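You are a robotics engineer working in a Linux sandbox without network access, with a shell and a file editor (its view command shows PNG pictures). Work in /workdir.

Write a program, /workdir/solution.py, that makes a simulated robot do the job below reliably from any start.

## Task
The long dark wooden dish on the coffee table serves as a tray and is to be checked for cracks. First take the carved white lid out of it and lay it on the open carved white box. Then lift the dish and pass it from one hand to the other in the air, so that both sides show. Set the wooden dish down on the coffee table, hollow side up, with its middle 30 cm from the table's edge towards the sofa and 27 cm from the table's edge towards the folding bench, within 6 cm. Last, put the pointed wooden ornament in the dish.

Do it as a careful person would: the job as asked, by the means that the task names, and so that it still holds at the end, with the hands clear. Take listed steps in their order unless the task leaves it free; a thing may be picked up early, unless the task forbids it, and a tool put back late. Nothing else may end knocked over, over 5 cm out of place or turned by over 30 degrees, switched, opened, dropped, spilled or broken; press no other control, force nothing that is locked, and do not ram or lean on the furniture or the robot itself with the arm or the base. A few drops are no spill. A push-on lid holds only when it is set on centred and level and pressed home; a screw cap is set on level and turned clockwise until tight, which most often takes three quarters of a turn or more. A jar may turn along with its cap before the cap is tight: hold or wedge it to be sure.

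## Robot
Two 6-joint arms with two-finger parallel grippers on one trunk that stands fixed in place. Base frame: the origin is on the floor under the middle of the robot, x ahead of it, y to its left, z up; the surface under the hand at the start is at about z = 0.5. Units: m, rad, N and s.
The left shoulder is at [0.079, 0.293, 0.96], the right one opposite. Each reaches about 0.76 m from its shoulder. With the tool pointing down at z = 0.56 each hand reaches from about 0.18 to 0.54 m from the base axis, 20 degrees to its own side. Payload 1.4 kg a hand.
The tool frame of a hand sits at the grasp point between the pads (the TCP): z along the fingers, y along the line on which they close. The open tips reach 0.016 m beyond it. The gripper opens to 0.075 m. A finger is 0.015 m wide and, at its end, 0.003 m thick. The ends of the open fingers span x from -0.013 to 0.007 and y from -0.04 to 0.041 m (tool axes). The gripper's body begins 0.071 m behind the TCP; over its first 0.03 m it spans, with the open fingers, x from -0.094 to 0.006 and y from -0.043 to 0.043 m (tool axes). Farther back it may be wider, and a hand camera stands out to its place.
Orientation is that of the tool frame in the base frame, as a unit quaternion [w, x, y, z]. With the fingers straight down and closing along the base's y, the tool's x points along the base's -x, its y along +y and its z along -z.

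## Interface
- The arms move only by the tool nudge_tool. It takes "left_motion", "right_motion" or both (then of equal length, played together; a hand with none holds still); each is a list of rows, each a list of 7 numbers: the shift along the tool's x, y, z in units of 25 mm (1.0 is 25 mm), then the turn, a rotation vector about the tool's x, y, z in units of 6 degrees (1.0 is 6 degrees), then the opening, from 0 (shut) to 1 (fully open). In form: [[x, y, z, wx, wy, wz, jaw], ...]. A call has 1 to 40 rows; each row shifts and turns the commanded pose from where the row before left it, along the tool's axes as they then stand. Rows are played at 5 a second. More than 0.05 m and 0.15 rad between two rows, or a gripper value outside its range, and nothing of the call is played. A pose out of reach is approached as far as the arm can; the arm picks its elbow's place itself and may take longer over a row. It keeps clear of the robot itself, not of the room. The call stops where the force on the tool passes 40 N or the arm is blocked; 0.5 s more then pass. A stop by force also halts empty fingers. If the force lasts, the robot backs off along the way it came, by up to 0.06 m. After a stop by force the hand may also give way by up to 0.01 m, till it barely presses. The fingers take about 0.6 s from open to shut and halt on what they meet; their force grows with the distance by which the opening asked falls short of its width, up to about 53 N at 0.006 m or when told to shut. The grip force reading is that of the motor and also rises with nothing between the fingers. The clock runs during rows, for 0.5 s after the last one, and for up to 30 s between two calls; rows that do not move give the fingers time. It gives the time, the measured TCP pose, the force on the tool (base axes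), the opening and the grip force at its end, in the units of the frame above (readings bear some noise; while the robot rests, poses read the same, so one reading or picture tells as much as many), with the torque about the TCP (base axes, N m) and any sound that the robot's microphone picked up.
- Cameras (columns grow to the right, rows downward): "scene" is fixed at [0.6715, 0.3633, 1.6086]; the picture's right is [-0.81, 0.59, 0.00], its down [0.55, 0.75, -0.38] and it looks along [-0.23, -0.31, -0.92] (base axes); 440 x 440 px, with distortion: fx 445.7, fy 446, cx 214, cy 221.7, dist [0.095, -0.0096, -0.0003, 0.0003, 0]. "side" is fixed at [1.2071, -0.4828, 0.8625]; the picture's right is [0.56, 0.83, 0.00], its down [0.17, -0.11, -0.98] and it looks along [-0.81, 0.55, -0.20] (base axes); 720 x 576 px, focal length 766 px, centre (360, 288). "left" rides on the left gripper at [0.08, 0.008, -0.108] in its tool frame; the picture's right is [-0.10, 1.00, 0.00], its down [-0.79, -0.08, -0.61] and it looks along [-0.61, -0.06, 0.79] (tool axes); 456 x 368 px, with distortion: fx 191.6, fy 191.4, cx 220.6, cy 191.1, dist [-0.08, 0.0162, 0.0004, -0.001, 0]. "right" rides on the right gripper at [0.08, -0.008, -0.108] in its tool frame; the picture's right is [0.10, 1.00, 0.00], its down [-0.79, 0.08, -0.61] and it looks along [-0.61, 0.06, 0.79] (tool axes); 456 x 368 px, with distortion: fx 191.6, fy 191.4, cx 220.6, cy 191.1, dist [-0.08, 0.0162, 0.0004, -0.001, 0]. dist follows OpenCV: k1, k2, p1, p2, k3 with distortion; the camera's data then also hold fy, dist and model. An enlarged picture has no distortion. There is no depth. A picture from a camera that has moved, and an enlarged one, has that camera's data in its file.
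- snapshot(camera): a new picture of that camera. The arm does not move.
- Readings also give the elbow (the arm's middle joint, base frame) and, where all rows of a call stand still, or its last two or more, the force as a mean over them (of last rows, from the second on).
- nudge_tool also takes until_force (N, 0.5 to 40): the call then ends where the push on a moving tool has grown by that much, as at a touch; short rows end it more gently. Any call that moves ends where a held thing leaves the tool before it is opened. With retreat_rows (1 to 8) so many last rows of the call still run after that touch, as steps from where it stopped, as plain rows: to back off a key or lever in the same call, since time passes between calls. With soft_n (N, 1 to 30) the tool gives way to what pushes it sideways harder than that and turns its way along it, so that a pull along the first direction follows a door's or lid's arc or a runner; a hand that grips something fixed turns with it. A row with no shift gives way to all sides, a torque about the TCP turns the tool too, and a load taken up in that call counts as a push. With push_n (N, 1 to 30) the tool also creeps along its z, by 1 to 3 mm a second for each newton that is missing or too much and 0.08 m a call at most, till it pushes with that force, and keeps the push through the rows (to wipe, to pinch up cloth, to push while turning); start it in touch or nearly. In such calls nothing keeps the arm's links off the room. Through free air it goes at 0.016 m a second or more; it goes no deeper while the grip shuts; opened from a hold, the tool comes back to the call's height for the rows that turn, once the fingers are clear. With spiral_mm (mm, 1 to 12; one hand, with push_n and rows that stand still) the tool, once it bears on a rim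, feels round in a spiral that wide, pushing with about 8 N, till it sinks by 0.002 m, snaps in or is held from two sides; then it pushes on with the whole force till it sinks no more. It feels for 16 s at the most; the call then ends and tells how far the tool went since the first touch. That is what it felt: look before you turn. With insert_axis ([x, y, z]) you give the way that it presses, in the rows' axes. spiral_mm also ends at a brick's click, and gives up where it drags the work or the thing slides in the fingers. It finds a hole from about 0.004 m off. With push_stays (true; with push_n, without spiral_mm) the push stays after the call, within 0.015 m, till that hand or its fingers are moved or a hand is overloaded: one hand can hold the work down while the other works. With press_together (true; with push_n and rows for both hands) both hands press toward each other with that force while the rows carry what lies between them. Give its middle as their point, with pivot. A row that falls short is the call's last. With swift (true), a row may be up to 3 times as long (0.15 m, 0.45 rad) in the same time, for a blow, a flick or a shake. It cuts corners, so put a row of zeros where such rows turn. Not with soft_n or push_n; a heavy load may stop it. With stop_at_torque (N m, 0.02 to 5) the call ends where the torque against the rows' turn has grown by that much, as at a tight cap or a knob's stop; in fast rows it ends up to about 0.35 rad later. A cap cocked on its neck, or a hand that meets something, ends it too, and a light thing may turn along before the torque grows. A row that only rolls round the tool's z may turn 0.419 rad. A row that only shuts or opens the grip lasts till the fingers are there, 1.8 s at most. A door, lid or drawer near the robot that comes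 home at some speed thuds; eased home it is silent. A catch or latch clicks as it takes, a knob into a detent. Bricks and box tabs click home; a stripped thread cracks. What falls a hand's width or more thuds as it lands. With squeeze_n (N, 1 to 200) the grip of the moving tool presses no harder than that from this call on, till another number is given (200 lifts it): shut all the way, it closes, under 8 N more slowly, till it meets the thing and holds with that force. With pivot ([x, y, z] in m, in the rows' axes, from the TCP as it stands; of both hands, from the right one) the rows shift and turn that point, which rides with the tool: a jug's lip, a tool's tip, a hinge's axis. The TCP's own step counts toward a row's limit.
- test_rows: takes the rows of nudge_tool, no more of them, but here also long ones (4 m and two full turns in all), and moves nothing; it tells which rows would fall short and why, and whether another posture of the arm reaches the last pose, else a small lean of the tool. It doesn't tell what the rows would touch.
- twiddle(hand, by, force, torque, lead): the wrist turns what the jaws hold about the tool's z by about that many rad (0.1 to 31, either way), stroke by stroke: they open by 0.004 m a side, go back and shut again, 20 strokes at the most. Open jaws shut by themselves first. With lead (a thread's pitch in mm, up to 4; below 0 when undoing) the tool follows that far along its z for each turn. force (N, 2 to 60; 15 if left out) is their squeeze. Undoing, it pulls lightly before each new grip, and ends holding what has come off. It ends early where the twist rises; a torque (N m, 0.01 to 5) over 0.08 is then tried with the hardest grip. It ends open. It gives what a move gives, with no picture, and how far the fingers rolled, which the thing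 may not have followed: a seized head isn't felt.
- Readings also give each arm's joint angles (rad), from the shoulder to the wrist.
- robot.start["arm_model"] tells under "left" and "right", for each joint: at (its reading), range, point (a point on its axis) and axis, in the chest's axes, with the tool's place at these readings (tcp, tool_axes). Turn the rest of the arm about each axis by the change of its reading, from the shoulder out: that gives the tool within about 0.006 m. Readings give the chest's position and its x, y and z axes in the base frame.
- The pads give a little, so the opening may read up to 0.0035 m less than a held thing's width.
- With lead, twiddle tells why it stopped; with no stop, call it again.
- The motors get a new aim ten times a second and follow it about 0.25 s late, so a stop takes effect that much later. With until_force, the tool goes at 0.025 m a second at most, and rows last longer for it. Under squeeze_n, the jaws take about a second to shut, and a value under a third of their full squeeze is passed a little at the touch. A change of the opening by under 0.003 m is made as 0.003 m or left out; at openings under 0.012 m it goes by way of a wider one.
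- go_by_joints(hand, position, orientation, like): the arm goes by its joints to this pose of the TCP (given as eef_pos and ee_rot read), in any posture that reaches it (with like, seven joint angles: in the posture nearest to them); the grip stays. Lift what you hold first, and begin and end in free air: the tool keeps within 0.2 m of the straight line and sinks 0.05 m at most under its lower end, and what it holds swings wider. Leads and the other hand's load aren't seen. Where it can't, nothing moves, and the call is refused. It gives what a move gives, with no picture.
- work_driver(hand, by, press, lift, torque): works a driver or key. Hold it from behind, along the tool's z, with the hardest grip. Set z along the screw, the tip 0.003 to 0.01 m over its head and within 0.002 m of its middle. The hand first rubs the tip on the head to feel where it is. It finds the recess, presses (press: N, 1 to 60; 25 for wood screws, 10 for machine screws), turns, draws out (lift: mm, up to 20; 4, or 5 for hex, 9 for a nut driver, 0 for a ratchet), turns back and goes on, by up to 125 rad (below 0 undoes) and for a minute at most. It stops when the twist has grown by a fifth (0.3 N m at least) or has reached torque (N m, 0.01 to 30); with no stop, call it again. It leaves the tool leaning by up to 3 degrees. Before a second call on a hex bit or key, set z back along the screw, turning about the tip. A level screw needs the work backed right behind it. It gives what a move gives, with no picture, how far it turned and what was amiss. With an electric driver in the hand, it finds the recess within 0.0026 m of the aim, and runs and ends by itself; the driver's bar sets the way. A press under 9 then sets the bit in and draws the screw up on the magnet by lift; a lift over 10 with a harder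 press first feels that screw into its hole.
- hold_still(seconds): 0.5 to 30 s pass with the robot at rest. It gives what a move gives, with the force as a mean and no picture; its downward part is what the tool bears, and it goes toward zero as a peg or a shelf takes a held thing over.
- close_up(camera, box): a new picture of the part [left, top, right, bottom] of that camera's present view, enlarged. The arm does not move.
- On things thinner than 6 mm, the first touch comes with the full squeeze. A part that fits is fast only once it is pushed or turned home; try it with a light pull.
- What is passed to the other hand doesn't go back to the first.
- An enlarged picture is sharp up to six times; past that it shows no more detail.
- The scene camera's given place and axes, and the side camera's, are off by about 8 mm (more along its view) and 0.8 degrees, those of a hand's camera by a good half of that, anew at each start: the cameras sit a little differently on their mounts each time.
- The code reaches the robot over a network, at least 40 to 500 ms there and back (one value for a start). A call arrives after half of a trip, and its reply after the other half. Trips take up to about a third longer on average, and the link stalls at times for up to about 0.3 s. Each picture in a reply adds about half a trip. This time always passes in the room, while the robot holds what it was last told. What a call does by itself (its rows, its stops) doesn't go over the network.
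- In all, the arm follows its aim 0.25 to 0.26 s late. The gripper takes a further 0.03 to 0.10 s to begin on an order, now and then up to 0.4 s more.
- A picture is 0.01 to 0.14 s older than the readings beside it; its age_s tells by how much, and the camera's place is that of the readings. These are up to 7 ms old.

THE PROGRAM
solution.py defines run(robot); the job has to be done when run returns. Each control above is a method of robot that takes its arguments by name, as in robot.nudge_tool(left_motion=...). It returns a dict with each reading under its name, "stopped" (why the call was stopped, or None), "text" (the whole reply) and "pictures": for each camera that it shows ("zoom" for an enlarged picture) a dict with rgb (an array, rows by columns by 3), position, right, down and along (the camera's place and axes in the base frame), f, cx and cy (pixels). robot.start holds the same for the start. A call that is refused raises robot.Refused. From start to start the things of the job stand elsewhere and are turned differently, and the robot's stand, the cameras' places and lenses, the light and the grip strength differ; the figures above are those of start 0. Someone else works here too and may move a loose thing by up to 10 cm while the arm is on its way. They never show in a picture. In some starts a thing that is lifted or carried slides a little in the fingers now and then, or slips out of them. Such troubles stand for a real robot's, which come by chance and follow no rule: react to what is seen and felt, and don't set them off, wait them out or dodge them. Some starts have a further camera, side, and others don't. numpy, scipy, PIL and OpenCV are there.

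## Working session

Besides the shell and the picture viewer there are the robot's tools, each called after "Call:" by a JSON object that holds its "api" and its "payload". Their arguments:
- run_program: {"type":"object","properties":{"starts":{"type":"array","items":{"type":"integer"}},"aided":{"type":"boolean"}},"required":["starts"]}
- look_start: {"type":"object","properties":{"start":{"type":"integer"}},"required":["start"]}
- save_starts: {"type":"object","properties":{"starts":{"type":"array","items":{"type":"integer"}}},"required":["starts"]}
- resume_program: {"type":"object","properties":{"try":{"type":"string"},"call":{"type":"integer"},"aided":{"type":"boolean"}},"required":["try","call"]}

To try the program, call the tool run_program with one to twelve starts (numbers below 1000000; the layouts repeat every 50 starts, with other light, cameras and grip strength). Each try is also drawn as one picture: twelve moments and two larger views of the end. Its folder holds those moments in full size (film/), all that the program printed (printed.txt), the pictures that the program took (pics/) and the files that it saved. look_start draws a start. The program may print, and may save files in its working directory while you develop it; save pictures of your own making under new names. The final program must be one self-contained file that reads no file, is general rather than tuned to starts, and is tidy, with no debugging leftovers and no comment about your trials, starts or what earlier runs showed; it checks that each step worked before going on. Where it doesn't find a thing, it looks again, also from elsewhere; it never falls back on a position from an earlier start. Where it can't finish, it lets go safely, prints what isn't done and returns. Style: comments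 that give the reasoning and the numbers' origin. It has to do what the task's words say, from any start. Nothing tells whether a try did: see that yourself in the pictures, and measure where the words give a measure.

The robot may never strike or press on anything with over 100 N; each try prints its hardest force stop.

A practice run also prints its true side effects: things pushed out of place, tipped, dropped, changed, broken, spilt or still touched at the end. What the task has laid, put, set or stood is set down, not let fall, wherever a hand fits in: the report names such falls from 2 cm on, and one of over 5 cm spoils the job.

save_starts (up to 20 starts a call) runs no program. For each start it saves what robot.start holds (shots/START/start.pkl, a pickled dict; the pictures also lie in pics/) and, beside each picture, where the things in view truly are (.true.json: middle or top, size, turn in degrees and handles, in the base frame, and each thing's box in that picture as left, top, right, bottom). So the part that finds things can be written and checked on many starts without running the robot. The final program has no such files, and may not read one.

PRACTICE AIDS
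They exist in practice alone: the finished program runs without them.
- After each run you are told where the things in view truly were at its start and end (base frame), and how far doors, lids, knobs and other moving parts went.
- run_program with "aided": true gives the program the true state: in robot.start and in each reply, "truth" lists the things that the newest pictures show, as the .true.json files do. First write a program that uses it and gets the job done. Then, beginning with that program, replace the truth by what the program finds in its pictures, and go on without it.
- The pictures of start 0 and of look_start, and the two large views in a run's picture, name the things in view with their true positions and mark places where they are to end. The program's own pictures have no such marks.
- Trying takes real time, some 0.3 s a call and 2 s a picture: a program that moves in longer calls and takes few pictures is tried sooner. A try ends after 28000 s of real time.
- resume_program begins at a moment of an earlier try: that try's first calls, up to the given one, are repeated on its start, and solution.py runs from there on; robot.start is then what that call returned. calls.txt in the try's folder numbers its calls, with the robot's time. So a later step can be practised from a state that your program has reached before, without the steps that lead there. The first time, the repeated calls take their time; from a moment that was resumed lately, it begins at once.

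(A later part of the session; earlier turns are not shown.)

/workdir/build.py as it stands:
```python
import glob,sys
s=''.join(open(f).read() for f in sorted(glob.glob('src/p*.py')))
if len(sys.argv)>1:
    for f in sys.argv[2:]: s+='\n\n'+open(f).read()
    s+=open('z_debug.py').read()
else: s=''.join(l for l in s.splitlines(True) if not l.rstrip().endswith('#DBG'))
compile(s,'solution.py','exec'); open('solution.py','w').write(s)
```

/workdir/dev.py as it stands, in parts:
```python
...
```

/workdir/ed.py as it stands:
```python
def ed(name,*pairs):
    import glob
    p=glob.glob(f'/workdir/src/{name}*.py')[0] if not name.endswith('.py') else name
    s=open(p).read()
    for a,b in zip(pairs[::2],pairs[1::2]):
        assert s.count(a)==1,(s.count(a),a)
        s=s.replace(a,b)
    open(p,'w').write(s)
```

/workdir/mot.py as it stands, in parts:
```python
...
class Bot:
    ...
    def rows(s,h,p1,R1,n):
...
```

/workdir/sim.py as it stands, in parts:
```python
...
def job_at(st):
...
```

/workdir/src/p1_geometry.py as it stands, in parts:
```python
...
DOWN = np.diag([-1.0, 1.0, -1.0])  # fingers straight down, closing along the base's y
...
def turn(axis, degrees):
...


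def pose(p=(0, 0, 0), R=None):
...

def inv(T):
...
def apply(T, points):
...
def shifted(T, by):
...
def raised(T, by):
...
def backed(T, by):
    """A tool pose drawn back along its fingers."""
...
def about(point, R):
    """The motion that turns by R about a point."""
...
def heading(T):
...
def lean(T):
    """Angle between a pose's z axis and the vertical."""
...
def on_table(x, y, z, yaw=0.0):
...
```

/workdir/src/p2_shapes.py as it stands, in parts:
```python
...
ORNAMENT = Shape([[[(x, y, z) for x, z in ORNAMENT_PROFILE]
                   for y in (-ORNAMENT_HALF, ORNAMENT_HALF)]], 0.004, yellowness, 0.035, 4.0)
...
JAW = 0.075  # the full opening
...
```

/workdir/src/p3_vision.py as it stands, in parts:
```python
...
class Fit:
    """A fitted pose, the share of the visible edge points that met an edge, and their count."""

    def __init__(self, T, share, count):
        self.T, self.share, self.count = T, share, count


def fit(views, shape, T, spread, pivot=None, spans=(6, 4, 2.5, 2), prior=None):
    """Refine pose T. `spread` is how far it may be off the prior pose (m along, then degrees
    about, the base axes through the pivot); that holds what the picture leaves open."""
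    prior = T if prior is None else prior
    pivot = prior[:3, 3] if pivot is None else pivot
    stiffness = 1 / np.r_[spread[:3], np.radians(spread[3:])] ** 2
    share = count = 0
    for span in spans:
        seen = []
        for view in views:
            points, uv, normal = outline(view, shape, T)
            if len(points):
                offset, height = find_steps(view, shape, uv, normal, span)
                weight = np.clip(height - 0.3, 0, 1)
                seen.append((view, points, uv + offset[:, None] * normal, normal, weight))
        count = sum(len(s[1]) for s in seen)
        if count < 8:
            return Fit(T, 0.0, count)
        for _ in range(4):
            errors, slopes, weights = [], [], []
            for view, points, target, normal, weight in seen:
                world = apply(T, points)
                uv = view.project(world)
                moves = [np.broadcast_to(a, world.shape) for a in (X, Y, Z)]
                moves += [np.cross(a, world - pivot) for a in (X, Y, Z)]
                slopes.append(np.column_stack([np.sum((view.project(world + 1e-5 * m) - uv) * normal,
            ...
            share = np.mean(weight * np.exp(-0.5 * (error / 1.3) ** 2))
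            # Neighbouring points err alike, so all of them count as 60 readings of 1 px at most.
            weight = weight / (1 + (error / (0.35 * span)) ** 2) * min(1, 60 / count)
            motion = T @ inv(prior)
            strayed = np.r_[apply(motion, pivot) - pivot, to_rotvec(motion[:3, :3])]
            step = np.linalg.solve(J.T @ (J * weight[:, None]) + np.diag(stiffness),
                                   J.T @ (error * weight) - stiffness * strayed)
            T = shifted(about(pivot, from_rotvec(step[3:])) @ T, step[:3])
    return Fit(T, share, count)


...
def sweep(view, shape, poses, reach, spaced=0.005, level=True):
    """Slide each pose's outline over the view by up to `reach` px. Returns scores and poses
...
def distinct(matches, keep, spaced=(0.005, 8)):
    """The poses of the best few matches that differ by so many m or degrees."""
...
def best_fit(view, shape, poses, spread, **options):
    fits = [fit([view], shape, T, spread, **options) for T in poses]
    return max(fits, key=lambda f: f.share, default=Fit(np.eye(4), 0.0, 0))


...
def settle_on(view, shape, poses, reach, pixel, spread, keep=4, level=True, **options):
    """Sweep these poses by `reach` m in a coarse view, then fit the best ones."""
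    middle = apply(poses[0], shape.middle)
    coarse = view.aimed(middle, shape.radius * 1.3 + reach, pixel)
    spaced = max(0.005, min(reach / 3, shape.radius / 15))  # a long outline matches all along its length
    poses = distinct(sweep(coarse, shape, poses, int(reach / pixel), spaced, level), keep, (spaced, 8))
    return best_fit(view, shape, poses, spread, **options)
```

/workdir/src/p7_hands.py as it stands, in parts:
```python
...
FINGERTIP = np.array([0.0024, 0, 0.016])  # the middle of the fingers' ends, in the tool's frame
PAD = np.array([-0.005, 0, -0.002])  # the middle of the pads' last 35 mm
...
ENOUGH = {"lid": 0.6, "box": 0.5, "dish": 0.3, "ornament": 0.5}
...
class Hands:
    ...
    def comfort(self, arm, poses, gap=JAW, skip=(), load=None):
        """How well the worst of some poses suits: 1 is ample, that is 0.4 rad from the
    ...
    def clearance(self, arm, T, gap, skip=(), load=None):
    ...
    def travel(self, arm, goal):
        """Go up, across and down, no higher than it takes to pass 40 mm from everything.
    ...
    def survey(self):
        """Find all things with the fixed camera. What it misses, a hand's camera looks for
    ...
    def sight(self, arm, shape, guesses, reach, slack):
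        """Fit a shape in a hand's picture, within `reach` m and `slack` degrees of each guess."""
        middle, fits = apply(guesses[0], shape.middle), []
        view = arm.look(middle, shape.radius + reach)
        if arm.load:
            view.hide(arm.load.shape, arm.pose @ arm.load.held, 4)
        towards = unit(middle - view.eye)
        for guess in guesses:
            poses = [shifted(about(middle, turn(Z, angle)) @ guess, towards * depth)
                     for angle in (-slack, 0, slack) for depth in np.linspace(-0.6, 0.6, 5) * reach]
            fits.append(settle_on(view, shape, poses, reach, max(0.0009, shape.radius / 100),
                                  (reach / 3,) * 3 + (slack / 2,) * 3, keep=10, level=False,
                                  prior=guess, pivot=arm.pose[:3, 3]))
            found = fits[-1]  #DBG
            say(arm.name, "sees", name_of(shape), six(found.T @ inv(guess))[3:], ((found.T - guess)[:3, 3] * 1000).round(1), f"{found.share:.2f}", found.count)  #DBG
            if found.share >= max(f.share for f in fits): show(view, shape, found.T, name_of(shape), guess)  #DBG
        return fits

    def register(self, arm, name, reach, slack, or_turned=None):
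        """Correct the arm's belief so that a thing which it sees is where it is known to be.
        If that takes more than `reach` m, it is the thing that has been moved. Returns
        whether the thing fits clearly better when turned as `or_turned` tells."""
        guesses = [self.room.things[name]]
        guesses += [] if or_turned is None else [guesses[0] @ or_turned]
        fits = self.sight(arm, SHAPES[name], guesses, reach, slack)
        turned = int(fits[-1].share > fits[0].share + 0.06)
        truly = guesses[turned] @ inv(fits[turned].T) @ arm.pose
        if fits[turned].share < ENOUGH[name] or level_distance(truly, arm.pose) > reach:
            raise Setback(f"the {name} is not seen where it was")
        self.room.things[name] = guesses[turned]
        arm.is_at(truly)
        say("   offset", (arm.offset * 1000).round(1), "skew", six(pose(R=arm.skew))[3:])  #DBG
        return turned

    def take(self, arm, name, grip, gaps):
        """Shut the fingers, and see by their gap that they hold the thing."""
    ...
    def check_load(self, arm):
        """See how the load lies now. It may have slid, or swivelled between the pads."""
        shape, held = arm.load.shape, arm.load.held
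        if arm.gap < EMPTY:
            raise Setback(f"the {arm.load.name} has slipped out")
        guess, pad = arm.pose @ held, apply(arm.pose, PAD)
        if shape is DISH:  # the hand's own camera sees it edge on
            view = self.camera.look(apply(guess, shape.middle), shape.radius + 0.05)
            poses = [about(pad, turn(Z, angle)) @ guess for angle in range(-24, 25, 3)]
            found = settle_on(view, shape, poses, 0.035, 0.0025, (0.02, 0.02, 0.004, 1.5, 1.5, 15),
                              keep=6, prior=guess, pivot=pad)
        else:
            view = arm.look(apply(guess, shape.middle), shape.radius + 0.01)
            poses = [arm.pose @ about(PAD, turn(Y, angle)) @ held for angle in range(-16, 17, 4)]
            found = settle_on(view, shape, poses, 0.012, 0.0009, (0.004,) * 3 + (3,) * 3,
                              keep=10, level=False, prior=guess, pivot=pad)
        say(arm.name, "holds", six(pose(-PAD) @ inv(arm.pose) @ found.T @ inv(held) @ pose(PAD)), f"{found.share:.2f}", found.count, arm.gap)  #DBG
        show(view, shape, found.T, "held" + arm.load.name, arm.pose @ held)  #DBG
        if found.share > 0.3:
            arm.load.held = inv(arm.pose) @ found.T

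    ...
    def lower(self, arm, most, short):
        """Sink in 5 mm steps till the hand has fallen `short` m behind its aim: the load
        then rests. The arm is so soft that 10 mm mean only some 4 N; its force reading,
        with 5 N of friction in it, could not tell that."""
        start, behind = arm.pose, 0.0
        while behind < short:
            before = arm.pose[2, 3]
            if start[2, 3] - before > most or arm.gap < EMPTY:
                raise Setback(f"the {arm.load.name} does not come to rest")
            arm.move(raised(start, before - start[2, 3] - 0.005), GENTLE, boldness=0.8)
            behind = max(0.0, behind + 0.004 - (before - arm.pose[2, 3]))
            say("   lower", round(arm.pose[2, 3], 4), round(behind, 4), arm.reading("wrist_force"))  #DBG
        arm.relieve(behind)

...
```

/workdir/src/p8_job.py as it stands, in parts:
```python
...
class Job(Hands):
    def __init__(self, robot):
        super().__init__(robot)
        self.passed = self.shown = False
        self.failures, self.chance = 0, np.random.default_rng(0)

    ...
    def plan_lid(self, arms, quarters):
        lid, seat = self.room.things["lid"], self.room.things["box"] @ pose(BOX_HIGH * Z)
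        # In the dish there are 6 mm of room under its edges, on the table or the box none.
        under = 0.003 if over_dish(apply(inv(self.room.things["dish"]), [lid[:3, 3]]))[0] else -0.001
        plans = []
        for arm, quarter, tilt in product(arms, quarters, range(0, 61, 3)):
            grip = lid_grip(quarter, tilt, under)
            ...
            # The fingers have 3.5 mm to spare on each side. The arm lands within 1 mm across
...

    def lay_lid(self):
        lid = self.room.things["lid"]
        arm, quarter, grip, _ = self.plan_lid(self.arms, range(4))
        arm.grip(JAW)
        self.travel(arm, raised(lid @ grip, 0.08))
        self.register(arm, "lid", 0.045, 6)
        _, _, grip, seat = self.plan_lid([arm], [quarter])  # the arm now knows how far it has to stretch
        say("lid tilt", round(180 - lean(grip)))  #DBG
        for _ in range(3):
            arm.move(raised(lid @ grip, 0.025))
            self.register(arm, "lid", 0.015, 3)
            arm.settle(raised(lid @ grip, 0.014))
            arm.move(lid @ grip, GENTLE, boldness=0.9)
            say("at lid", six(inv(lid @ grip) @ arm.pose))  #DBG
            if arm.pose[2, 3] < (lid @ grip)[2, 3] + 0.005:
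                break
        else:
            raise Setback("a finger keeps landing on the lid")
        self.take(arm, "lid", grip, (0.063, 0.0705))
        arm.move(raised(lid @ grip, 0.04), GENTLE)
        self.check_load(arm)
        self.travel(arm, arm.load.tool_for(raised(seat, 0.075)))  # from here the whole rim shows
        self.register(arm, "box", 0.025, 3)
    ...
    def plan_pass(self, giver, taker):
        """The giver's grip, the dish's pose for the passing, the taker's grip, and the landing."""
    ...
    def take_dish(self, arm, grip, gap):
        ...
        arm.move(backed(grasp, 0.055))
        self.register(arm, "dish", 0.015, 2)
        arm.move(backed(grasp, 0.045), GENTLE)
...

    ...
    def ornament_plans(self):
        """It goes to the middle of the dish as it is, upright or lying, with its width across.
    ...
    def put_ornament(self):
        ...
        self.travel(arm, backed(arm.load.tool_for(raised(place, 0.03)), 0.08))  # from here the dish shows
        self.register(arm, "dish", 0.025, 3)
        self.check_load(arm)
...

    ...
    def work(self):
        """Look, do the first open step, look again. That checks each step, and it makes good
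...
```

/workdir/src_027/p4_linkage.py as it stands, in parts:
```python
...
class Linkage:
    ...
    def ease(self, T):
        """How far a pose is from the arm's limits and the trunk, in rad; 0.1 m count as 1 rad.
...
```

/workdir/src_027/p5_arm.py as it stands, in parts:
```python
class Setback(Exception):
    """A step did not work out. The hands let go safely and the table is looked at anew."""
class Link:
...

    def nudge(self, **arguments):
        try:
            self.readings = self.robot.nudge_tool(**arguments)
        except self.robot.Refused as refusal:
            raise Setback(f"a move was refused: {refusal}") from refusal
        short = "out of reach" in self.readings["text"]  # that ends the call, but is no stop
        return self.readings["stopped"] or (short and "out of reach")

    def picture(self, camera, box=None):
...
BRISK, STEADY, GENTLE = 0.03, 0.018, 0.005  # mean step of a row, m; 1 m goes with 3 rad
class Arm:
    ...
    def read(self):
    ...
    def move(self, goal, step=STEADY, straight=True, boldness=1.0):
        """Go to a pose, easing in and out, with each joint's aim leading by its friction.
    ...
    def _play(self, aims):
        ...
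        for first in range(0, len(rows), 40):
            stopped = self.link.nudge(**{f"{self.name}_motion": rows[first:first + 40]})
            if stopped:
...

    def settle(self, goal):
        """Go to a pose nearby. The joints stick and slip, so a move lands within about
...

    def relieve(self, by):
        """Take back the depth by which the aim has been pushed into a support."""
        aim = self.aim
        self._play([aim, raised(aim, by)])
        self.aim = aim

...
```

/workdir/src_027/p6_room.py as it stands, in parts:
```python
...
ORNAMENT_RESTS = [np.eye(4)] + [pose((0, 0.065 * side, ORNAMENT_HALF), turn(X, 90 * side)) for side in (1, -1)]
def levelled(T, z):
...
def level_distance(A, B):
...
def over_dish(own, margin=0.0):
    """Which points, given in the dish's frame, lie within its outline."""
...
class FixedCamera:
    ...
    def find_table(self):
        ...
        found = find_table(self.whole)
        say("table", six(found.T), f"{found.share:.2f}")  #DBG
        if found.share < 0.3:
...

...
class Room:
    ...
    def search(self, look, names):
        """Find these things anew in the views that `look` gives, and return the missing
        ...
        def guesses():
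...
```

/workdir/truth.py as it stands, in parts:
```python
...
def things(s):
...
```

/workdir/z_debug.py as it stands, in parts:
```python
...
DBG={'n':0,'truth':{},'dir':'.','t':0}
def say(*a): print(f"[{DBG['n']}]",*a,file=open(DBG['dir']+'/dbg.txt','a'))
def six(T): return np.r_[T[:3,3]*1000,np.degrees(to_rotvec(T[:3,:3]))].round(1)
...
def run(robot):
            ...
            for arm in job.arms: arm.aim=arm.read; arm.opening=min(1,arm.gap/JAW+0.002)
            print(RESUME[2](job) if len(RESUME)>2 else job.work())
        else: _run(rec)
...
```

```bash
cd /workdir; python - <<'E'
from ed import ed
ed('p3','''    """A fitted pose, the share of the visible edge points that met an edge, and their count."""

    def __init__(self, T, share, count):
        self.T, self.share, self.count = T, share, count
''','''    """A fitted pose, the share of the visible edge points that met an edge, and a merit
    that is less by 0.05 for a pose three times as far off its prior as is usual."""

    def __init__(self, T, share=0.0, strain=0.0):
        self.T, self.share, self.merit = T, share, share - 0.005 * strain
''','''    share = count = 0
''','''    share = strayed = 0
''','return Fit(T, 0.0, count)','return Fit(T)','return Fit(T, share, count)','return Fit(T, share, stiffness @ strayed ** 2)',
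'key=lambda f: f.share, default=Fit(np.eye(4), 0.0, 0))','key=lambda f: f.merit, default=Fit(np.eye(4)))')
ed('p5','''        short = "out of reach" in self.readings["text"]  # that ends the call, but is no stop
        return self.readings["stopped"] or (short and "out of reach")
''','''        # A row that falls short is no stop, but any rows after it are not played.
        short = len(rows) > 1 and "out of reach" in self.readings["text"]
        return self.readings["stopped"] or (short and "out of reach")
''','def nudge(self, **arguments):','def nudge(self, hand, rows):','self.robot.nudge_tool(**arguments)','self.robot.nudge_tool(**{f"{hand}_motion": rows})',
'self.link.nudge(**{f"{self.name}_motion": rows[first:first + 40]})','self.link.nudge(self.name, rows[first:first + 40])',
'''    def relieve(self, by):
        """Take back the depth by which the aim has been pushed into a support."""
        aim = self.aim
        self._play([aim, raised(aim, by)])
''','''    def relieve(self, shift):
        """Take back the way by which the aim has been pushed into a support."""
        aim = self.aim
        self._play([aim, shifted(aim, shift)])
''',', found.count)  #DBG',')  #DBG')
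ed('p7','arm.relieve(behind)','arm.relieve(behind * Z)',
'''f"{found.share:.2f}", found.count)  #DBG''','''f"{found.share:.2f}")  #DBG''','found.count, arm.gap','arm.gap',
'(reach / 3,) * 3 + (slack / 2,) * 3, keep=10,','(reach / 3,) * 3 + (slack / 2,) * 3, keep=20,',
'''    def register(self, arm, name, reach, slack, or_turned=None):
        """Correct the arm's belief so that a thing which it sees is where it is known to be.
        If that takes more than `reach` m, it is the thing that has been moved. Returns
        whether the thing fits clearly better when turned as `or_turned` tells."""
''','''    def register(self, arm, name, reach, slack, or_turned=None, aslant=False):
        """Correct the arm's belief so that a thing which it sees is where it is known to be.
        If that takes more than `reach` m, it is the thing that has been moved. If it may lie
        `aslant`, any turn that is seen counts as its own. Returns whether the thing fits
        clearly better when turned as `or_turned` tells."""
''','''        truly = guesses[turned] @ inv(fits[turned].T) @ arm.pose
        if fits[turned].share < ENOUGH[name] or level_distance(truly, arm.pose) > reach:
            raise Setback(f"the {name} is not seen where it was")
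        self.room.things[name] = guesses[turned]
''','''        found, known = fits[turned], guesses[turned]
        known = pose(known[:3, 3], found.T[:3, :3]) if aslant else known
        truly = known @ inv(found.T) @ arm.pose
        if found.share < ENOUGH[name] or level_distance(truly, arm.pose) > reach:
            raise Setback(f"the {name} is not seen where it was")
        self.room.things[name] = known
''')
ed('p3','''    poses = distinct(sweep(coarse, shape, poses, int(reach / pixel), spaced, level), keep, (spaced, 8))
''','''    poses = distinct(sweep(coarse, shape, poses, int(reach / pixel), spaced, level), keep, (spaced, 8))
    poses += [options["prior"]] if "prior" in options else []
''')
ed('p8','''        self.passed = self.shown = False
''','''        self.lid_handled = self.passed = self.shown = False
''','''        # In the dish there are 6 mm of room under its edges, on the table or the box none.
        under = 0.003 if over_dish(apply(inv(self.room.things["dish"]), [lid[:3, 3]]))[0] else -0.001
''','''        # Level in the dish it has 5 mm of room under its edges; anywhere else only its plug's 2 mm.
        in_dish = over_dish(apply(inv(self.room.things["dish"]), [lid[:3, 3]]))[0]
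        under = 0.003 if in_dish and not self.lid_handled else 0.0
''','''    def lay_lid(self):
        lid = self.room.things["lid"]
        arm, quarter, grip, _ = self.plan_lid(self.arms, range(4))
        arm.grip(JAW)
        self.travel(arm, raised(lid @ grip, 0.08))
        self.register(arm, "lid", 0.045, 6)
        _, _, grip, seat = self.plan_lid([arm], [quarter])  # the arm now knows how far it has to stretch
        say("lid tilt", round(180 - lean(grip)))  #DBG
        for _ in range(3):
            arm.move(raised(lid @ grip, 0.025))
            self.register(arm, "lid", 0.015, 3)
            arm.settle(raised(lid @ grip, 0.014))
            arm.move(lid @ grip, GENTLE, boldness=0.9)
            say("at lid", six(inv(lid @ grip) @ arm.pose))  #DBG
            if arm.pose[2, 3] < (lid @ grip)[2, 3] + 0.005:
                break
        else:
            raise Setback("a finger keeps landing on the lid")
        self.take(arm, "lid", grip, (0.063, 0.0705))
        arm.move(raised(lid @ grip, 0.04), GENTLE)
        self.check_load(arm)
        self.travel''','''    def take_lid(self):
        """Returns the arm that holds the lid, and the lid's seat on the box."""
        def over(height):
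            return self.room.things["lid"] @ raised(grip, height)

        arm, quarter, grip, _ = self.plan_lid(self.arms, range(4))
        arm.grip(JAW)
        self.travel(arm, raised(over(0), 0.08))
        self.register(arm, "lid", 0.045, 10 if self.lid_handled else 6, aslant=self.lid_handled)
        _, _, grip, seat = self.plan_lid([arm], [quarter])  # the arm now knows how far it has to stretch
        say("lid tilt", round(180 - lean(grip)), "lean", round(lean(self.room.things["lid"])))  #DBG
        for _ in range(3):
            arm.move(over(0.025))
            self.register(arm, "lid", 0.015, 6 if self.lid_handled else 3, aslant=self.lid_handled)
            arm.settle(over(0.014))
            self.lid_handled = True
            arm.move(over(0), GENTLE, boldness=0.9)
            say("at lid", six(inv(over(0)) @ arm.pose), apply(inv(self.room.things["lid"]) @ arm.pose, FINGERTIP))  #DBG
            # A finger that has landed on the 7 mm plate stands 8 mm over its underside.
            if apply(inv(self.room.things["lid"]) @ arm.pose, FINGERTIP)[2] < 0.0045:
                self.take(arm, "lid", grip, (0.063, 0.0705))
                return arm, seat
            arm.relieve((arm.pose - over(0))[:3, 3])
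        raise Setback("a finger keeps landing on the lid")

    def lay_lid(self):
        arm, seat = self.take_lid()
        arm.move(raised(arm.pose, 0.04), GENTLE)
        self.check_load(arm)
        self.travel''','''        self.register(arm, "dish", 0.015, 2)''','''        self.register(arm, "dish", 0.025, 3)''')
E
grep -n "\.count" src/*.py; grep -n "self.take(" src/*.py; sed -n 30,98p src/p1_geometry.py
```

```text
src/p8_job.py:114:                self.take(arm, "lid", grip, (0.063, 0.0705))
src/p8_job.py:215:        self.take(arm, "dish", grip, DISH_GAPS)
src/p8_job.py:314:        self.take(arm, "ornament", grip, gaps)


def turn(axis, degrees):
    return from_rotvec(unit(axis) * np.radians(degrees))


def pose(p=(0, 0, 0), R=None):
    T = np.eye(4)
    T[:3, 3] = p
    if R is not None:
        T[:3, :3] = R
    return T


def inv(T):
    return pose(-T[:3, :3].T @ T[:3, 3], T[:3, :3].T)


def apply(T, points):
    return np.asarray(points, float) @ T[:3, :3].T + T[:3, 3]


def shifted(T, by):
    return pose(by) @ T


def raised(T, by):
    return shifted(T, by * Z)


def backed(T, by):
    """A tool pose drawn back along its fingers."""
    return T @ pose((0, 0, -by))


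def about(point, R):
    """The motion that turns by R about a point."""
    return pose(point - R @ point, R)


def between(A, B, share):
    """The pose a share of the way from A to B, going straight and turning evenly."""
    swing = to_rotvec(A[:3, :3].T @ B[:3, :3])
    return pose(A[:3, 3] + share * (B[:3, 3] - A[:3, 3]), A[:3, :3] @ from_rotvec(share * swing))


def apart(A, B):
    """Distance and angle between two poses."""
    angle = np.linalg.norm(to_rotvec(A[:3, :3].T @ B[:3, :3]))
    return np.linalg.norm(A[:3, 3] - B[:3, 3]), np.degrees(angle)


def axes_from(z, y):
    """The rotation with this z axis whose y axis is nearest to the given one."""
    z = unit(z)
    x = unit(np.cross(y, z))
    return np.column_stack([x, np.cross(z, x), z])


def heading(T):
    return np.degrees(np.arctan2(T[1, 0], T[0, 0]))


def lean(T):
    """Angle between a pose's z axis and the vertical."""
    return np.degrees(np.arccos(np.clip(T[2, 2], -1, 1)))


def on_table(x, y, z, yaw=0.0):
```

```bash
cd /workdir; cat > x1.py <<'E'
def only(job,n):
    full=job.open_steps
    job.open_steps=lambda: [s for s in full() if s[0].__name__ in n]
    for a in job.arms: a.grip(JAW)
    return job.work()
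def fn(job):
    job.lid_handled=True
    return only(job,['lay_lid'])
RESUME=('028_start19',False,fn)
E
python build.py dev x1.py; sed -n 20,28p runs/028_start19/calls.txt | cut -c1-100;  sed -n 45,50p runs/028_start19/calls.txt | cut -c1-100
```

```text
20 29.5 s nudge_tool
21 29.7 s close_up
22 32.6 s nudge_tool
23 33.5 s nudge_tool
24 37.5 s nudge_tool
25 41.6 s nudge_tool
26 41.8 s snapshot
27 42.2 s close_up
28 42.9 s close_up
45 66.9 s nudge_tool
46 67.1 s close_up
47 68.9 s nudge_tool
48 72.6 s nudge_tool
49 74.1 s nudge_tool
50 78.5 s nudge_tool
```

Call:
{"api": "resume_program", "payload": {"try": "028_start19", "call": 24}}

```text
start 19: the program ran to its end; ended at 100 s after 42 calls; force stops 0; side effects: none; picture: runs/029_start19/film.png
truly, at the start (base frame, m): carved lid middle [0.495, -0.175, 0.535], turned -90.0 degrees; carved box middle [0.395, 0.051, 0.541], turned -79.0 degrees; wooden dish middle [0.495, -0.175, 0.546], turned -120.0 degrees; coffee table top [0.42, 0.33, 0.5], turned -90.0 degrees; wooden ornament middle [0.385, 0.165, 0.571], turned 47.0 degrees; glass lid middle [0.364, -0.08, 0.628], turned -90.0 degrees; jar candle middle [0.364, -0.08, 0.562], turned 148.0 degrees; glass coaster middle [0.397, 0.051, 0.526], turned -80.0 degrees; glass coaster middle [0.397, 0.052, 0.521], turned -81.0 degrees; glass coaster middle [0.397, 0.051, 0.516], turned -80.0 degrees; glass coaster middle [0.397, 0.052, 0.511], turned -82.0 degrees; coaster stand middle [0.397, 0.052, 0.523], turned -81.0 degrees
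truly, at the end (base frame, m): carved lid middle [0.393, 0.053, 0.557], turned -79.0 degrees; carved box middle [0.395, 0.051, 0.541], turned -79.0 degrees; wooden dish middle [0.495, -0.175, 0.546], turned -120.0 degrees; coffee table top [0.42, 0.33, 0.5], turned -90.0 degrees; wooden ornament middle [0.385, 0.165, 0.571], turned 47.0 degrees
['the dish has not been turned to show its underside']
```

Call:
{"api": "resume_program", "payload": {"try": "028_start19", "call": 77}}

```text
start 19: the program ran to its end; ended at 191 s after 52 calls; force stops 0; side effects: none; picture: runs/030_start19/film.png
truly, at the start (base frame, m): carved lid middle [0.495, -0.175, 0.535], turned -90.0 degrees; carved box middle [0.395, 0.051, 0.541], turned -79.0 degrees; wooden dish middle [0.495, -0.175, 0.546], turned -120.0 degrees; coffee table top [0.42, 0.33, 0.5], turned -90.0 degrees; wooden ornament middle [0.385, 0.165, 0.571], turned 47.0 degrees; glass lid middle [0.364, -0.08, 0.628], turned -90.0 degrees; jar candle middle [0.364, -0.08, 0.562], turned 148.0 degrees; glass coaster middle [0.397, 0.051, 0.526], turned -80.0 degrees; glass coaster middle [0.397, 0.052, 0.521], turned -81.0 degrees; glass coaster middle [0.397, 0.051, 0.516], turned -80.0 degrees; glass coaster middle [0.397, 0.052, 0.511], turned -82.0 degrees; coaster stand middle [0.397, 0.052, 0.523], turned -81.0 degrees
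truly, at the end (base frame, m): carved lid middle [0.393, 0.051, 0.557], turned -80.0 degrees; carved box middle [0.395, 0.051, 0.541], turned -79.0 degrees; wooden dish middle [0.52, -0.173, 0.546], turned -108.0 degrees; coffee table top [0.42, 0.33, 0.5], turned -90.0 degrees; wooden ornament middle [0.385, 0.165, 0.571], turned 47.0 degrees
['the dish has not been turned to show its underside']
```

```bash
cd /workdir; for r in 029 030; do sed -n '/STEP lay/,$p' runs/${r}_start19/dbg.txt | grep -v "   lower\|plan score\|^\[[0-9]*\]   [cdbo]" | cut -c1-170; echo; done
```

```text
[12] STEP lay_lid
[13] right travel False 0 0
[15] right sees lid [ 8.3 -4.2 -0.4] [-2.5  1.1 -0.4] 0.87
[15]    offset [ 2.5 -1.1  0.4] skew [0. 0. 0.]
[15] lid tilt 24 lean 9
[17] right sees lid [ 0.7 -0.2  0.3] [ 0.8 -4.7  1.2] 0.89
[17]    offset [ 1.7  3.6 -0.8] skew [-0.  0.  0.]
[18]    settle [-5.  -1.9  0.5]
[19]    settle [ 1.4 -1.  -0.2]
[20] at lid [-7.3 -1.5 -1.4  0.4 -0.8  0.3] [ 0.0063 -0.0016  0.0043]
[21] gap 0.0671 56.7
[23] right holds [ 9.7 -0.1  0.5 -1.7 -2.   0.7] 0.82 0.0671
[23] right travel True 0.13 0.08
[27] right sees box [ 2.1  0.2 -0.8] [-7.2  6.5 -1.3] 0.75
[27]    offset [8.6 1.7 0.5] skew [ 1.7  0.2 -1.5]
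[29] right holds [ 0.1 -0.1 -0.2 -0.1  0.2 -0. ] 0.75 0.0671
[31]    settle [-2.9  2.6  1.3]
[32]    settle [-1.4  1.6  0.2]
[33]    settle [-0.4  0.9  0.8]
[33] at seat [ 0.8  1.   4.3  0.3 -0.3  0.1]
[36] right travel False 0.08 0
[41]   lid [398.4  61.5 553.    0.4   0.2  10.2] 0.86
[41]   lid again [398.9  61.2 555.7   1.9   0.1  10.1] 0.85
[42] room candle [369. -70. 500.] -6 | dish [ 498. -169.  500.] 60 | box [400.  60. 529.] 10 | ornament [392. 176. 498.] 46 | lid [399.  61. 556.] 10 | 
[42] end time [97.9]

[12] STEP lay_lid
[13] right travel False 0 0
[15] right sees lid [12.2 -4.  -0.6] [-2.3  1.2 -1.2] 0.86
[15]    offset [ 2.3 -1.2  1.2] skew [-0.  0.  0.]
[15] lid tilt 24 lean 12
[17] right sees lid [ 1.9 -1.1  0.6] [-0.1 -4.9  2.3] 0.89
[17]    offset [ 2.4  3.6 -1.1] skew [0. 0. 0.]
[18]    settle [0.5 1.1 2.2]
[19]    settle [ 1.4 -0.4  0.9]
[20] at lid [-1.9  0.9 -5.4  0.2  1.2  1.1] [-0.0008  0.0009  0.0056]
[23] right sees lid [-0.  -0.   0.4] [0.9 0.1 2.1] 0.89
[23]    offset [ 1.6  3.5 -3.2] skew [0. 0. 0.]
[24]    settle [2.7 1.  0.5]
[25]    settle [ 0.9 -0.7  0.3]
[26] at lid [-2.7 -1.1 -4.8  0.1 -0.   0.2] [ 0.0005 -0.0012  0.0055]
[29] right sees lid [ 0.   0.  -0.1] [-0.  -0.1  0. ] 0.88
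[29]    offset [ 1.6  3.6 -3.2] skew [0. 0. 0.]
[30]    settle [2.9 0.5 0.8]
[31]    settle [0.8 0.5 0.8]
[32] at lid [-3.1  1.7 -3.3 -0.   0.1  0.2] [0.0014 0.0017 0.0043]
[33] gap 0.0671 56.7
[35] right holds [ 5.5  0.4  4.4 -0.2  0.2 -0.4] 0.83 0.0671
[35] right travel True 0.13 0.08
[39] right sees box [ 2.1 -0.  -0.8] [-6.9  6.7 -3.2] 0.76
[39]    offset [8.6 1.8 0.1] skew [ 1.6  0.4 -1.6]
[41] right holds [-0.1 -0.1 -0.1 -0.1  0.   0.1] 0.82 0.0671
[43]    settle [0.7 0.1 0.3]
[43] at seat [-0.5  0.1  4.4 -0.1 -0.   0.3]
[46] right travel False 0.08 0
[51]   lid [398.7  60.4 553.    0.    0.4   9.1] 0.81
[51]   lid again [399.2  60.  555.7  -0.6   2.    9.3] 0.81
[52] room candle [371. -70. 500.] 11 | dish [ 522. -167.  500.] 71 | box [401.  60. 529.] 10 | ornament [392. 176. 498.] 46 | lid [399.  60. 556.] 9 | 
[52] end time [188.9]
```

```bash
cd /workdir; python - <<'E'
from ed import ed
ed('p8','''        for _ in range(3):
            arm.move(over(0.025))''','''        # A finger that has landed on the 7 mm plate stands 8 mm over its underside; a lower
        # one is on the dish's wall, and may still do.
        for low_enough in (0.0045, 0.0058, 0.0065):
            arm.move(over(0.025))''','''            # A finger that has landed on the 7 mm plate stands 8 mm over its underside.
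''','','FINGERTIP)[2] < 0.0045:','FINGERTIP)[2] < low_enough:')
E
cat > xlib.py <<'E'
def only(job,n):
    full=job.open_steps
    job.open_steps=lambda: [s for s in full() if s[0].__name__ in n]
    for a in job.arms: a.grip(JAW)
    return job.work()
def topple(job,which=0):
    for a in job.arms: a.grip(JAW)
    job.survey(); O=job.room.things['ornament']; arm=job.left; arm.grip(0)
    def free(s): return job.room.clearance(apply(O@pose((0,s*.07,0))@ORNAMENT_RESTS[1]@pose((0,0,0)),ORNAMENT.corners),skip=('ornament','table'))
    s=sorted((1,-1),key=free)[::-1][which]; say('topple',s,free(1),free(-1))
    p=apply(O,(0.005,0,0.105)); d=s*O[:3,1]
    R=max((turn(Z,y)@turn(Y,-t)@DOWN for t in range(0,70,10) for y in range(-40,41,20)),key=lambda R:min(arm.ease(pose(p+k*d,R)) for k in (-.06,.06))-lean(pose(R=R@DOWN))/400)
    job.travel(arm,pose(p-.06*d,R)); arm.move(pose(p+.05*d,R),GENTLE*2); arm.move(raised(arm.pose,.06)); arm.grip(JAW)
    return job.work()
E
echo "RESUME=('028_start3',True,topple)" | cat xlib.py - > x1.py; python build.py dev x1.py; for s in 3 63 66 67 68 71; do echo -n "$s: "; grep -B9 "STEP put" runs/028_start$s/dbg.txt | grep -m1 "candle \[" | cut -c1-8; done; grep -n "snapshot" runs/028_start{3,63,66,67,68,71}/calls.txt
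```

```text
3: [93]   c
63: [98]   c
66: [90]   c
67: [93]   c
68: [90]   c
71: [93]   c
runs/028_start3/calls.txt:5:5 7.9 s snapshot
runs/028_start3/calls.txt:6:6 8.1 s snapshot
runs/028_start3/calls.txt:35:35 50.5 s snapshot
runs/028_start3/calls.txt:93:93 150.2 s snapshot
runs/028_start3/calls.txt:126:126 197.6 s snapshot
runs/028_start63/calls.txt:5:5 8.4 s snapshot
runs/028_start63/calls.txt:6:6 8.8 s snapshot
runs/028_start63/calls.txt:42:42 66.2 s snapshot
runs/028_start63/calls.txt:98:98 174.9 s snapshot
runs/028_start63/calls.txt:134:134 231.9 s snapshot
runs/028_start66/calls.txt:5:5 8.4 s snapshot
runs/028_start66/calls.txt:6:6 8.9 s snapshot
runs/028_start66/calls.txt:35:35 57.7 s snapshot
runs/028_start66/calls.txt:90:90 166.3 s snapshot
runs/028_start66/calls.txt:122:122 220.3 s snapshot
runs/028_start67/calls.txt:5:5 7.9 s snapshot
runs/028_start67/calls.txt:6:6 8.0 s snapshot
runs/028_start67/calls.txt:38:38 54.0 s snapshot
runs/028_start67/calls.txt:93:93 151.3 s snapshot
runs/028_start67/calls.txt:124:124 196.1 s snapshot
runs/028_start68/calls.txt:5:5 9.0 s snapshot
runs/028_start68/calls.txt:6:6 9.5 s snapshot
runs/028_start68/calls.txt:36:36 61.1 s snapshot
runs/028_start68/calls.txt:90:90 169.8 s snapshot
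runs/028_start68/calls.txt:124:124 229.4 s snapshot
runs/028_start71/calls.txt:5:5 8.3 s snapshot
runs/028_start71/calls.txt:6:6 8.6 s snapshot
runs/028_start71/calls.txt:36:36 56.4 s snapshot
runs/028_start71/calls.txt:93:93 160.4 s snapshot
runs/028_start71/calls.txt:127:127 214.1 s snapshot
```

```bash
cd /workdir; python - <<'E'
s=open('z_debug.py').read()
s=s.replace("            print(RESUME[2]","""            import re
            m=re.search(r'room.*box \\[([^]]*)\\] (-?\\d+)',open('/workdir/runs/'+RESUME[0]+'/dbg.txt').read())
            job.room.things['box']=on_table(*(np.array(m.group(1).split(),float)/1000),float(m.group(2)))
            if RESUME[1] or globals().get('LIDON'): job.room.things['lid']=raised(job.room.things['box'],.027)
            print(RESUME[2]""")
open('z_debug.py','w').write(s)
E
grep -c "room.*box" z_debug.py; echo "RESUME=('028_start3',True,topple)" | cat xlib.py - > x1.py; python build.py dev x1.py
```

```text
3
```

Call:
{"api": "resume_program", "payload": {"try": "028_start3", "call": 92}}

```text
start 3: the program ran to its end; ended at 201 s after 82 calls; force stops 0; side effects: none; picture: runs/031_start3/film.png
truly, at the start (base frame, m): carved lid middle [0.495, -0.225, 0.535], turned -90.0 degrees; carved box middle [0.395, 0.001, 0.541], turned -79.0 degrees; wooden dish middle [0.495, -0.225, 0.546], turned -120.0 degrees; coffee table top [0.42, 0.28, 0.5], turned -90.0 degrees; wooden ornament middle [0.577, 0.166, 0.571], turned -93.0 degrees; glass lid middle [0.364, -0.13, 0.628], turned -90.0 degrees; glass coaster middle [0.397, 0.001, 0.526], turned -80.0 degrees; glass coaster middle [0.397, 0.002, 0.521], turned -81.0 degrees; jar candle middle [0.364, -0.13, 0.562], turned 148.0 degrees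; glass coaster middle [0.397, 0.001, 0.516], turned -80.0 degrees; glass coaster middle [0.397, 0.002, 0.511], turned -82.0 degrees; coaster stand middle [0.397, 0.002, 0.523], turned -81.0 degrees
truly, at the end (base frame, m): carved lid middle [0.394, 0.001, 0.556], turned -79.0 degrees; carved box middle [0.395, 0.001, 0.541], turned -79.0 degrees; wooden dish middle [0.429, 0.273, 0.546], turned -134.0 degrees; coffee table top [0.42, 0.28, 0.5], turned -90.0 degrees; wooden ornament middle [0.656, 0.163, 0.515], turned -91.0 degrees
Setback: no hand reaches both ornament and dish
Setback: no hand reaches both ornament and dish
Setback: no hand reaches both ornament and dish
Setback: no hand reaches both ornament and dish
Setback: no hand reaches both ornament and dish
Setback: no hand reaches both ornament and dish
Setback: no hand reaches both ornament and dish
Setback: no hand reaches both ornament and dish
Setback: no hand reaches both ornament and dish
Setback: no hand reaches both ornament and dish
Setback: no hand reaches both ornament and dish
Setback: no hand reaches both ornament and dish
Setback: no hand reaches both ornament and dish
Setback: no hand reaches both ornament and dish
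Setback: no hand reaches both ornament and dish
['the ornament is not in the dish']
```

```bash
cd /workdir; python - <<'E'
from ed import ed
ed('p8','''        for tilt in range(58, 80, 4) if upright else range(50, 131, 10):
            R = turn(Z, half_turn + 90) @ turn(Y, -tilt) @ DOWN
            yield 0.6, pose((0.005, 0, 0.081 if upright else 0.066) - R @ (PAD + 0.011 * Z), R), (0.055, 0.069)
''','''        sides = product(range(58, 80, 4), [0.081]) if upright else product(range(42, 139, 6), (0.035, 0.06, 0.08))
        for tilt, high in sides:
            R = turn(Z, half_turn + 90) @ turn(Y, -tilt) @ DOWN
            yield 0.6 - abs(high - 0.07), pose((0.005, 0, high) - R @ (PAD + 0.011 * Z), R), (0.055, 0.069)
''')
E
cat > t30.py <<'E'
# can a toppled ornament be put in the dish?
import sim
from sim import *
from multiprocessing import Pool
sim.say=lambda *a:None
def one(st):
    j=job_at(st); O=j.room.things['ornament']
    first,meeting,second,place=j.plan_pass(j.right,j.left); j.room.things['dish']=levelled(place,.5); out=[]
    for s in (1,-1):
        T=O@pose((0,s*.08,0))@ORNAMENT_RESTS[2 if s>0 else 1]; j.room.things['ornament']=T
        if j.room.clearance(apply(T,ORNAMENT.corners),skip=('ornament','table'))<0: out.append('blocked'); continue
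        t0=time.time(); P=list(j.ornament_plans()); out.append(f"{apply(T,ORNAMENT.middle)[:2].round(2)} {heading(T):.0f} {max([p[0] for p in P],default=-1):.2f} {time.time()-t0:.1f}s")
    return st,out
with Pool(2) as p:
    for l in p.map(one,range(0,40,2)): print(*l)
E
python t30.py
```

```text
0 ['[0.65 0.08] 158 -1.00 0.0s', '[0.71 0.24] 158 -1.00 0.0s']
2 ['[0.58 0.1 ] -172 -1.00 0.0s', '[0.55 0.27] -172 -1.00 0.0s']
4 ['[0.5  0.28] -64 0.16 0.2s', '[0.34 0.21] -64 -1.00 0.0s']
6 ['[0.48 0.14] 79 -1.00 0.0s', '[0.65 0.11] 79 -0.02 0.1s']
8 ['blocked', '[0.67 0.21] 36 -1.00 0.0s']
10 ['[0.55 0.06] -179 -1.00 0.0s', 'blocked']
12 ['[0.55 0.03] 146 -1.00 0.0s', '[0.64 0.17] 146 -1.00 0.0s']
14 ['[0.7  0.26] -51 -1.00 0.0s', '[0.57 0.16] -51 -1.00 0.0s']
16 ['[0.45 0.15] 90 -1.00 0.0s', '[0.62 0.15] 90 0.02 0.1s']
18 ['[0.61 0.2 ] 11 -1.00 0.0s', '[0.64 0.03] 11 -1.00 0.0s']
20 ['[0.36 0.25] 101 -1.00 0.0s', '[0.53 0.29] 101 0.12 0.1s']
22 ['[0.54 0.19] 52 -1.00 0.0s', '[0.67 0.08] 52 -1.00 0.0s']
24 ['blocked', 'blocked']
26 ['[0.57 0.17] -14 -1.00 0.0s', '[0.53 0.01] -14 -1.00 0.0s']
28 ['blocked', '[0.6  0.14] 45 0.02 0.1s']
30 ['[0.54 0.18] 107 -1.00 0.0s', '[0.71 0.23] 107 -1.00 0.0s']
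32 ['[0.56 0.27] 9 -1.00 0.0s', '[0.59 0.11] 9 -1.00 0.0s']
34 ['blocked', '[0.54 0.09] 12 0.03 0.1s']
36 ['[0.51 0.1 ] 62 -1.00 0.0s', '[0.67 0.01] 62 -1.00 0.0s']
38 ['[0.54 0.16] 85 -1.00 0.0s', '[0.71 0.14] 85 -1.00 0.0s']
```

```bash
cd /workdir; cat > t31.py <<'E'
# lying ornament: picks and puts
import sim
from sim import *
from multiprocessing import Pool
sim.say=lambda *a:None
def one(st):
    j=job_at(st); O=j.room.things['ornament']
    first,meeting,second,place=j.plan_pass(j.right,j.left); D=j.room.things['dish']=levelled(place,.5); out=[]
    for s in (1,-1):
        rest=ORNAMENT_RESTS[2 if s>0 else 1]
        T=O@pose((0,s*.08,0))@rest; j.room.things['ornament']=T
        if j.room.clearance(apply(T,ORNAMENT.corners),skip=('ornament','table'))<0: continue
        res=[]
        for leans in ((0,),(0,-18,18)):
            picks=both=both2=0
            for arm,ht,tilt,high,ln in product(j.arms,(0,180),range(42,139,8),(.035,.06,.08),leans):
                R=turn(Z,ht+90)@turn(Y,-tilt)@DOWN; g0=pose((.005,0,high)-R@(PAD+.011*Z),R); g=about(np.array((.005,0,high)),turn(Z,ln))@g0
                tool=shifted(T@g,Z*abs(ln)*.0004)
                if j.comfort(arm,[tool,backed(tool,.07),raised(tool,.08)],skip=('ornament',))>0:
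                    picks=1
                    for yaw,ask,roll,pitch in product((90,-90),(0,-25,25),(0,-18,18),(0,-20,20)):
                        P=D@on_table(0,0,.035+abs(roll)*.0005+abs(pitch)*.001,yaw+ask)@pose(R=turn(Y,roll)@turn(X,pitch))@rest; tool=P@g0
                        if j.comfort(arm,[tool,backed(tool,.07)],skip=('ornament',))>0:
                            both2=1
                            if not pitch: both=1; break
                if both: break
            res+=[picks,both,both2]
        out.append(res)
    return out
with Pool(2) as p: R=np.array(sum(p.map(one,range(0,40)),[])); print(len(R),R.mean(0))
E
time python t31.py
```

```text
70 [0.2143 0.2143 0.2143 0.4143 0.4143 0.4143]
real	2m3.927s
user	3m47.017s
sys	0m0.147s
```

```bash
cd /workdir; python build.py dev
```

```text
(no output)
```

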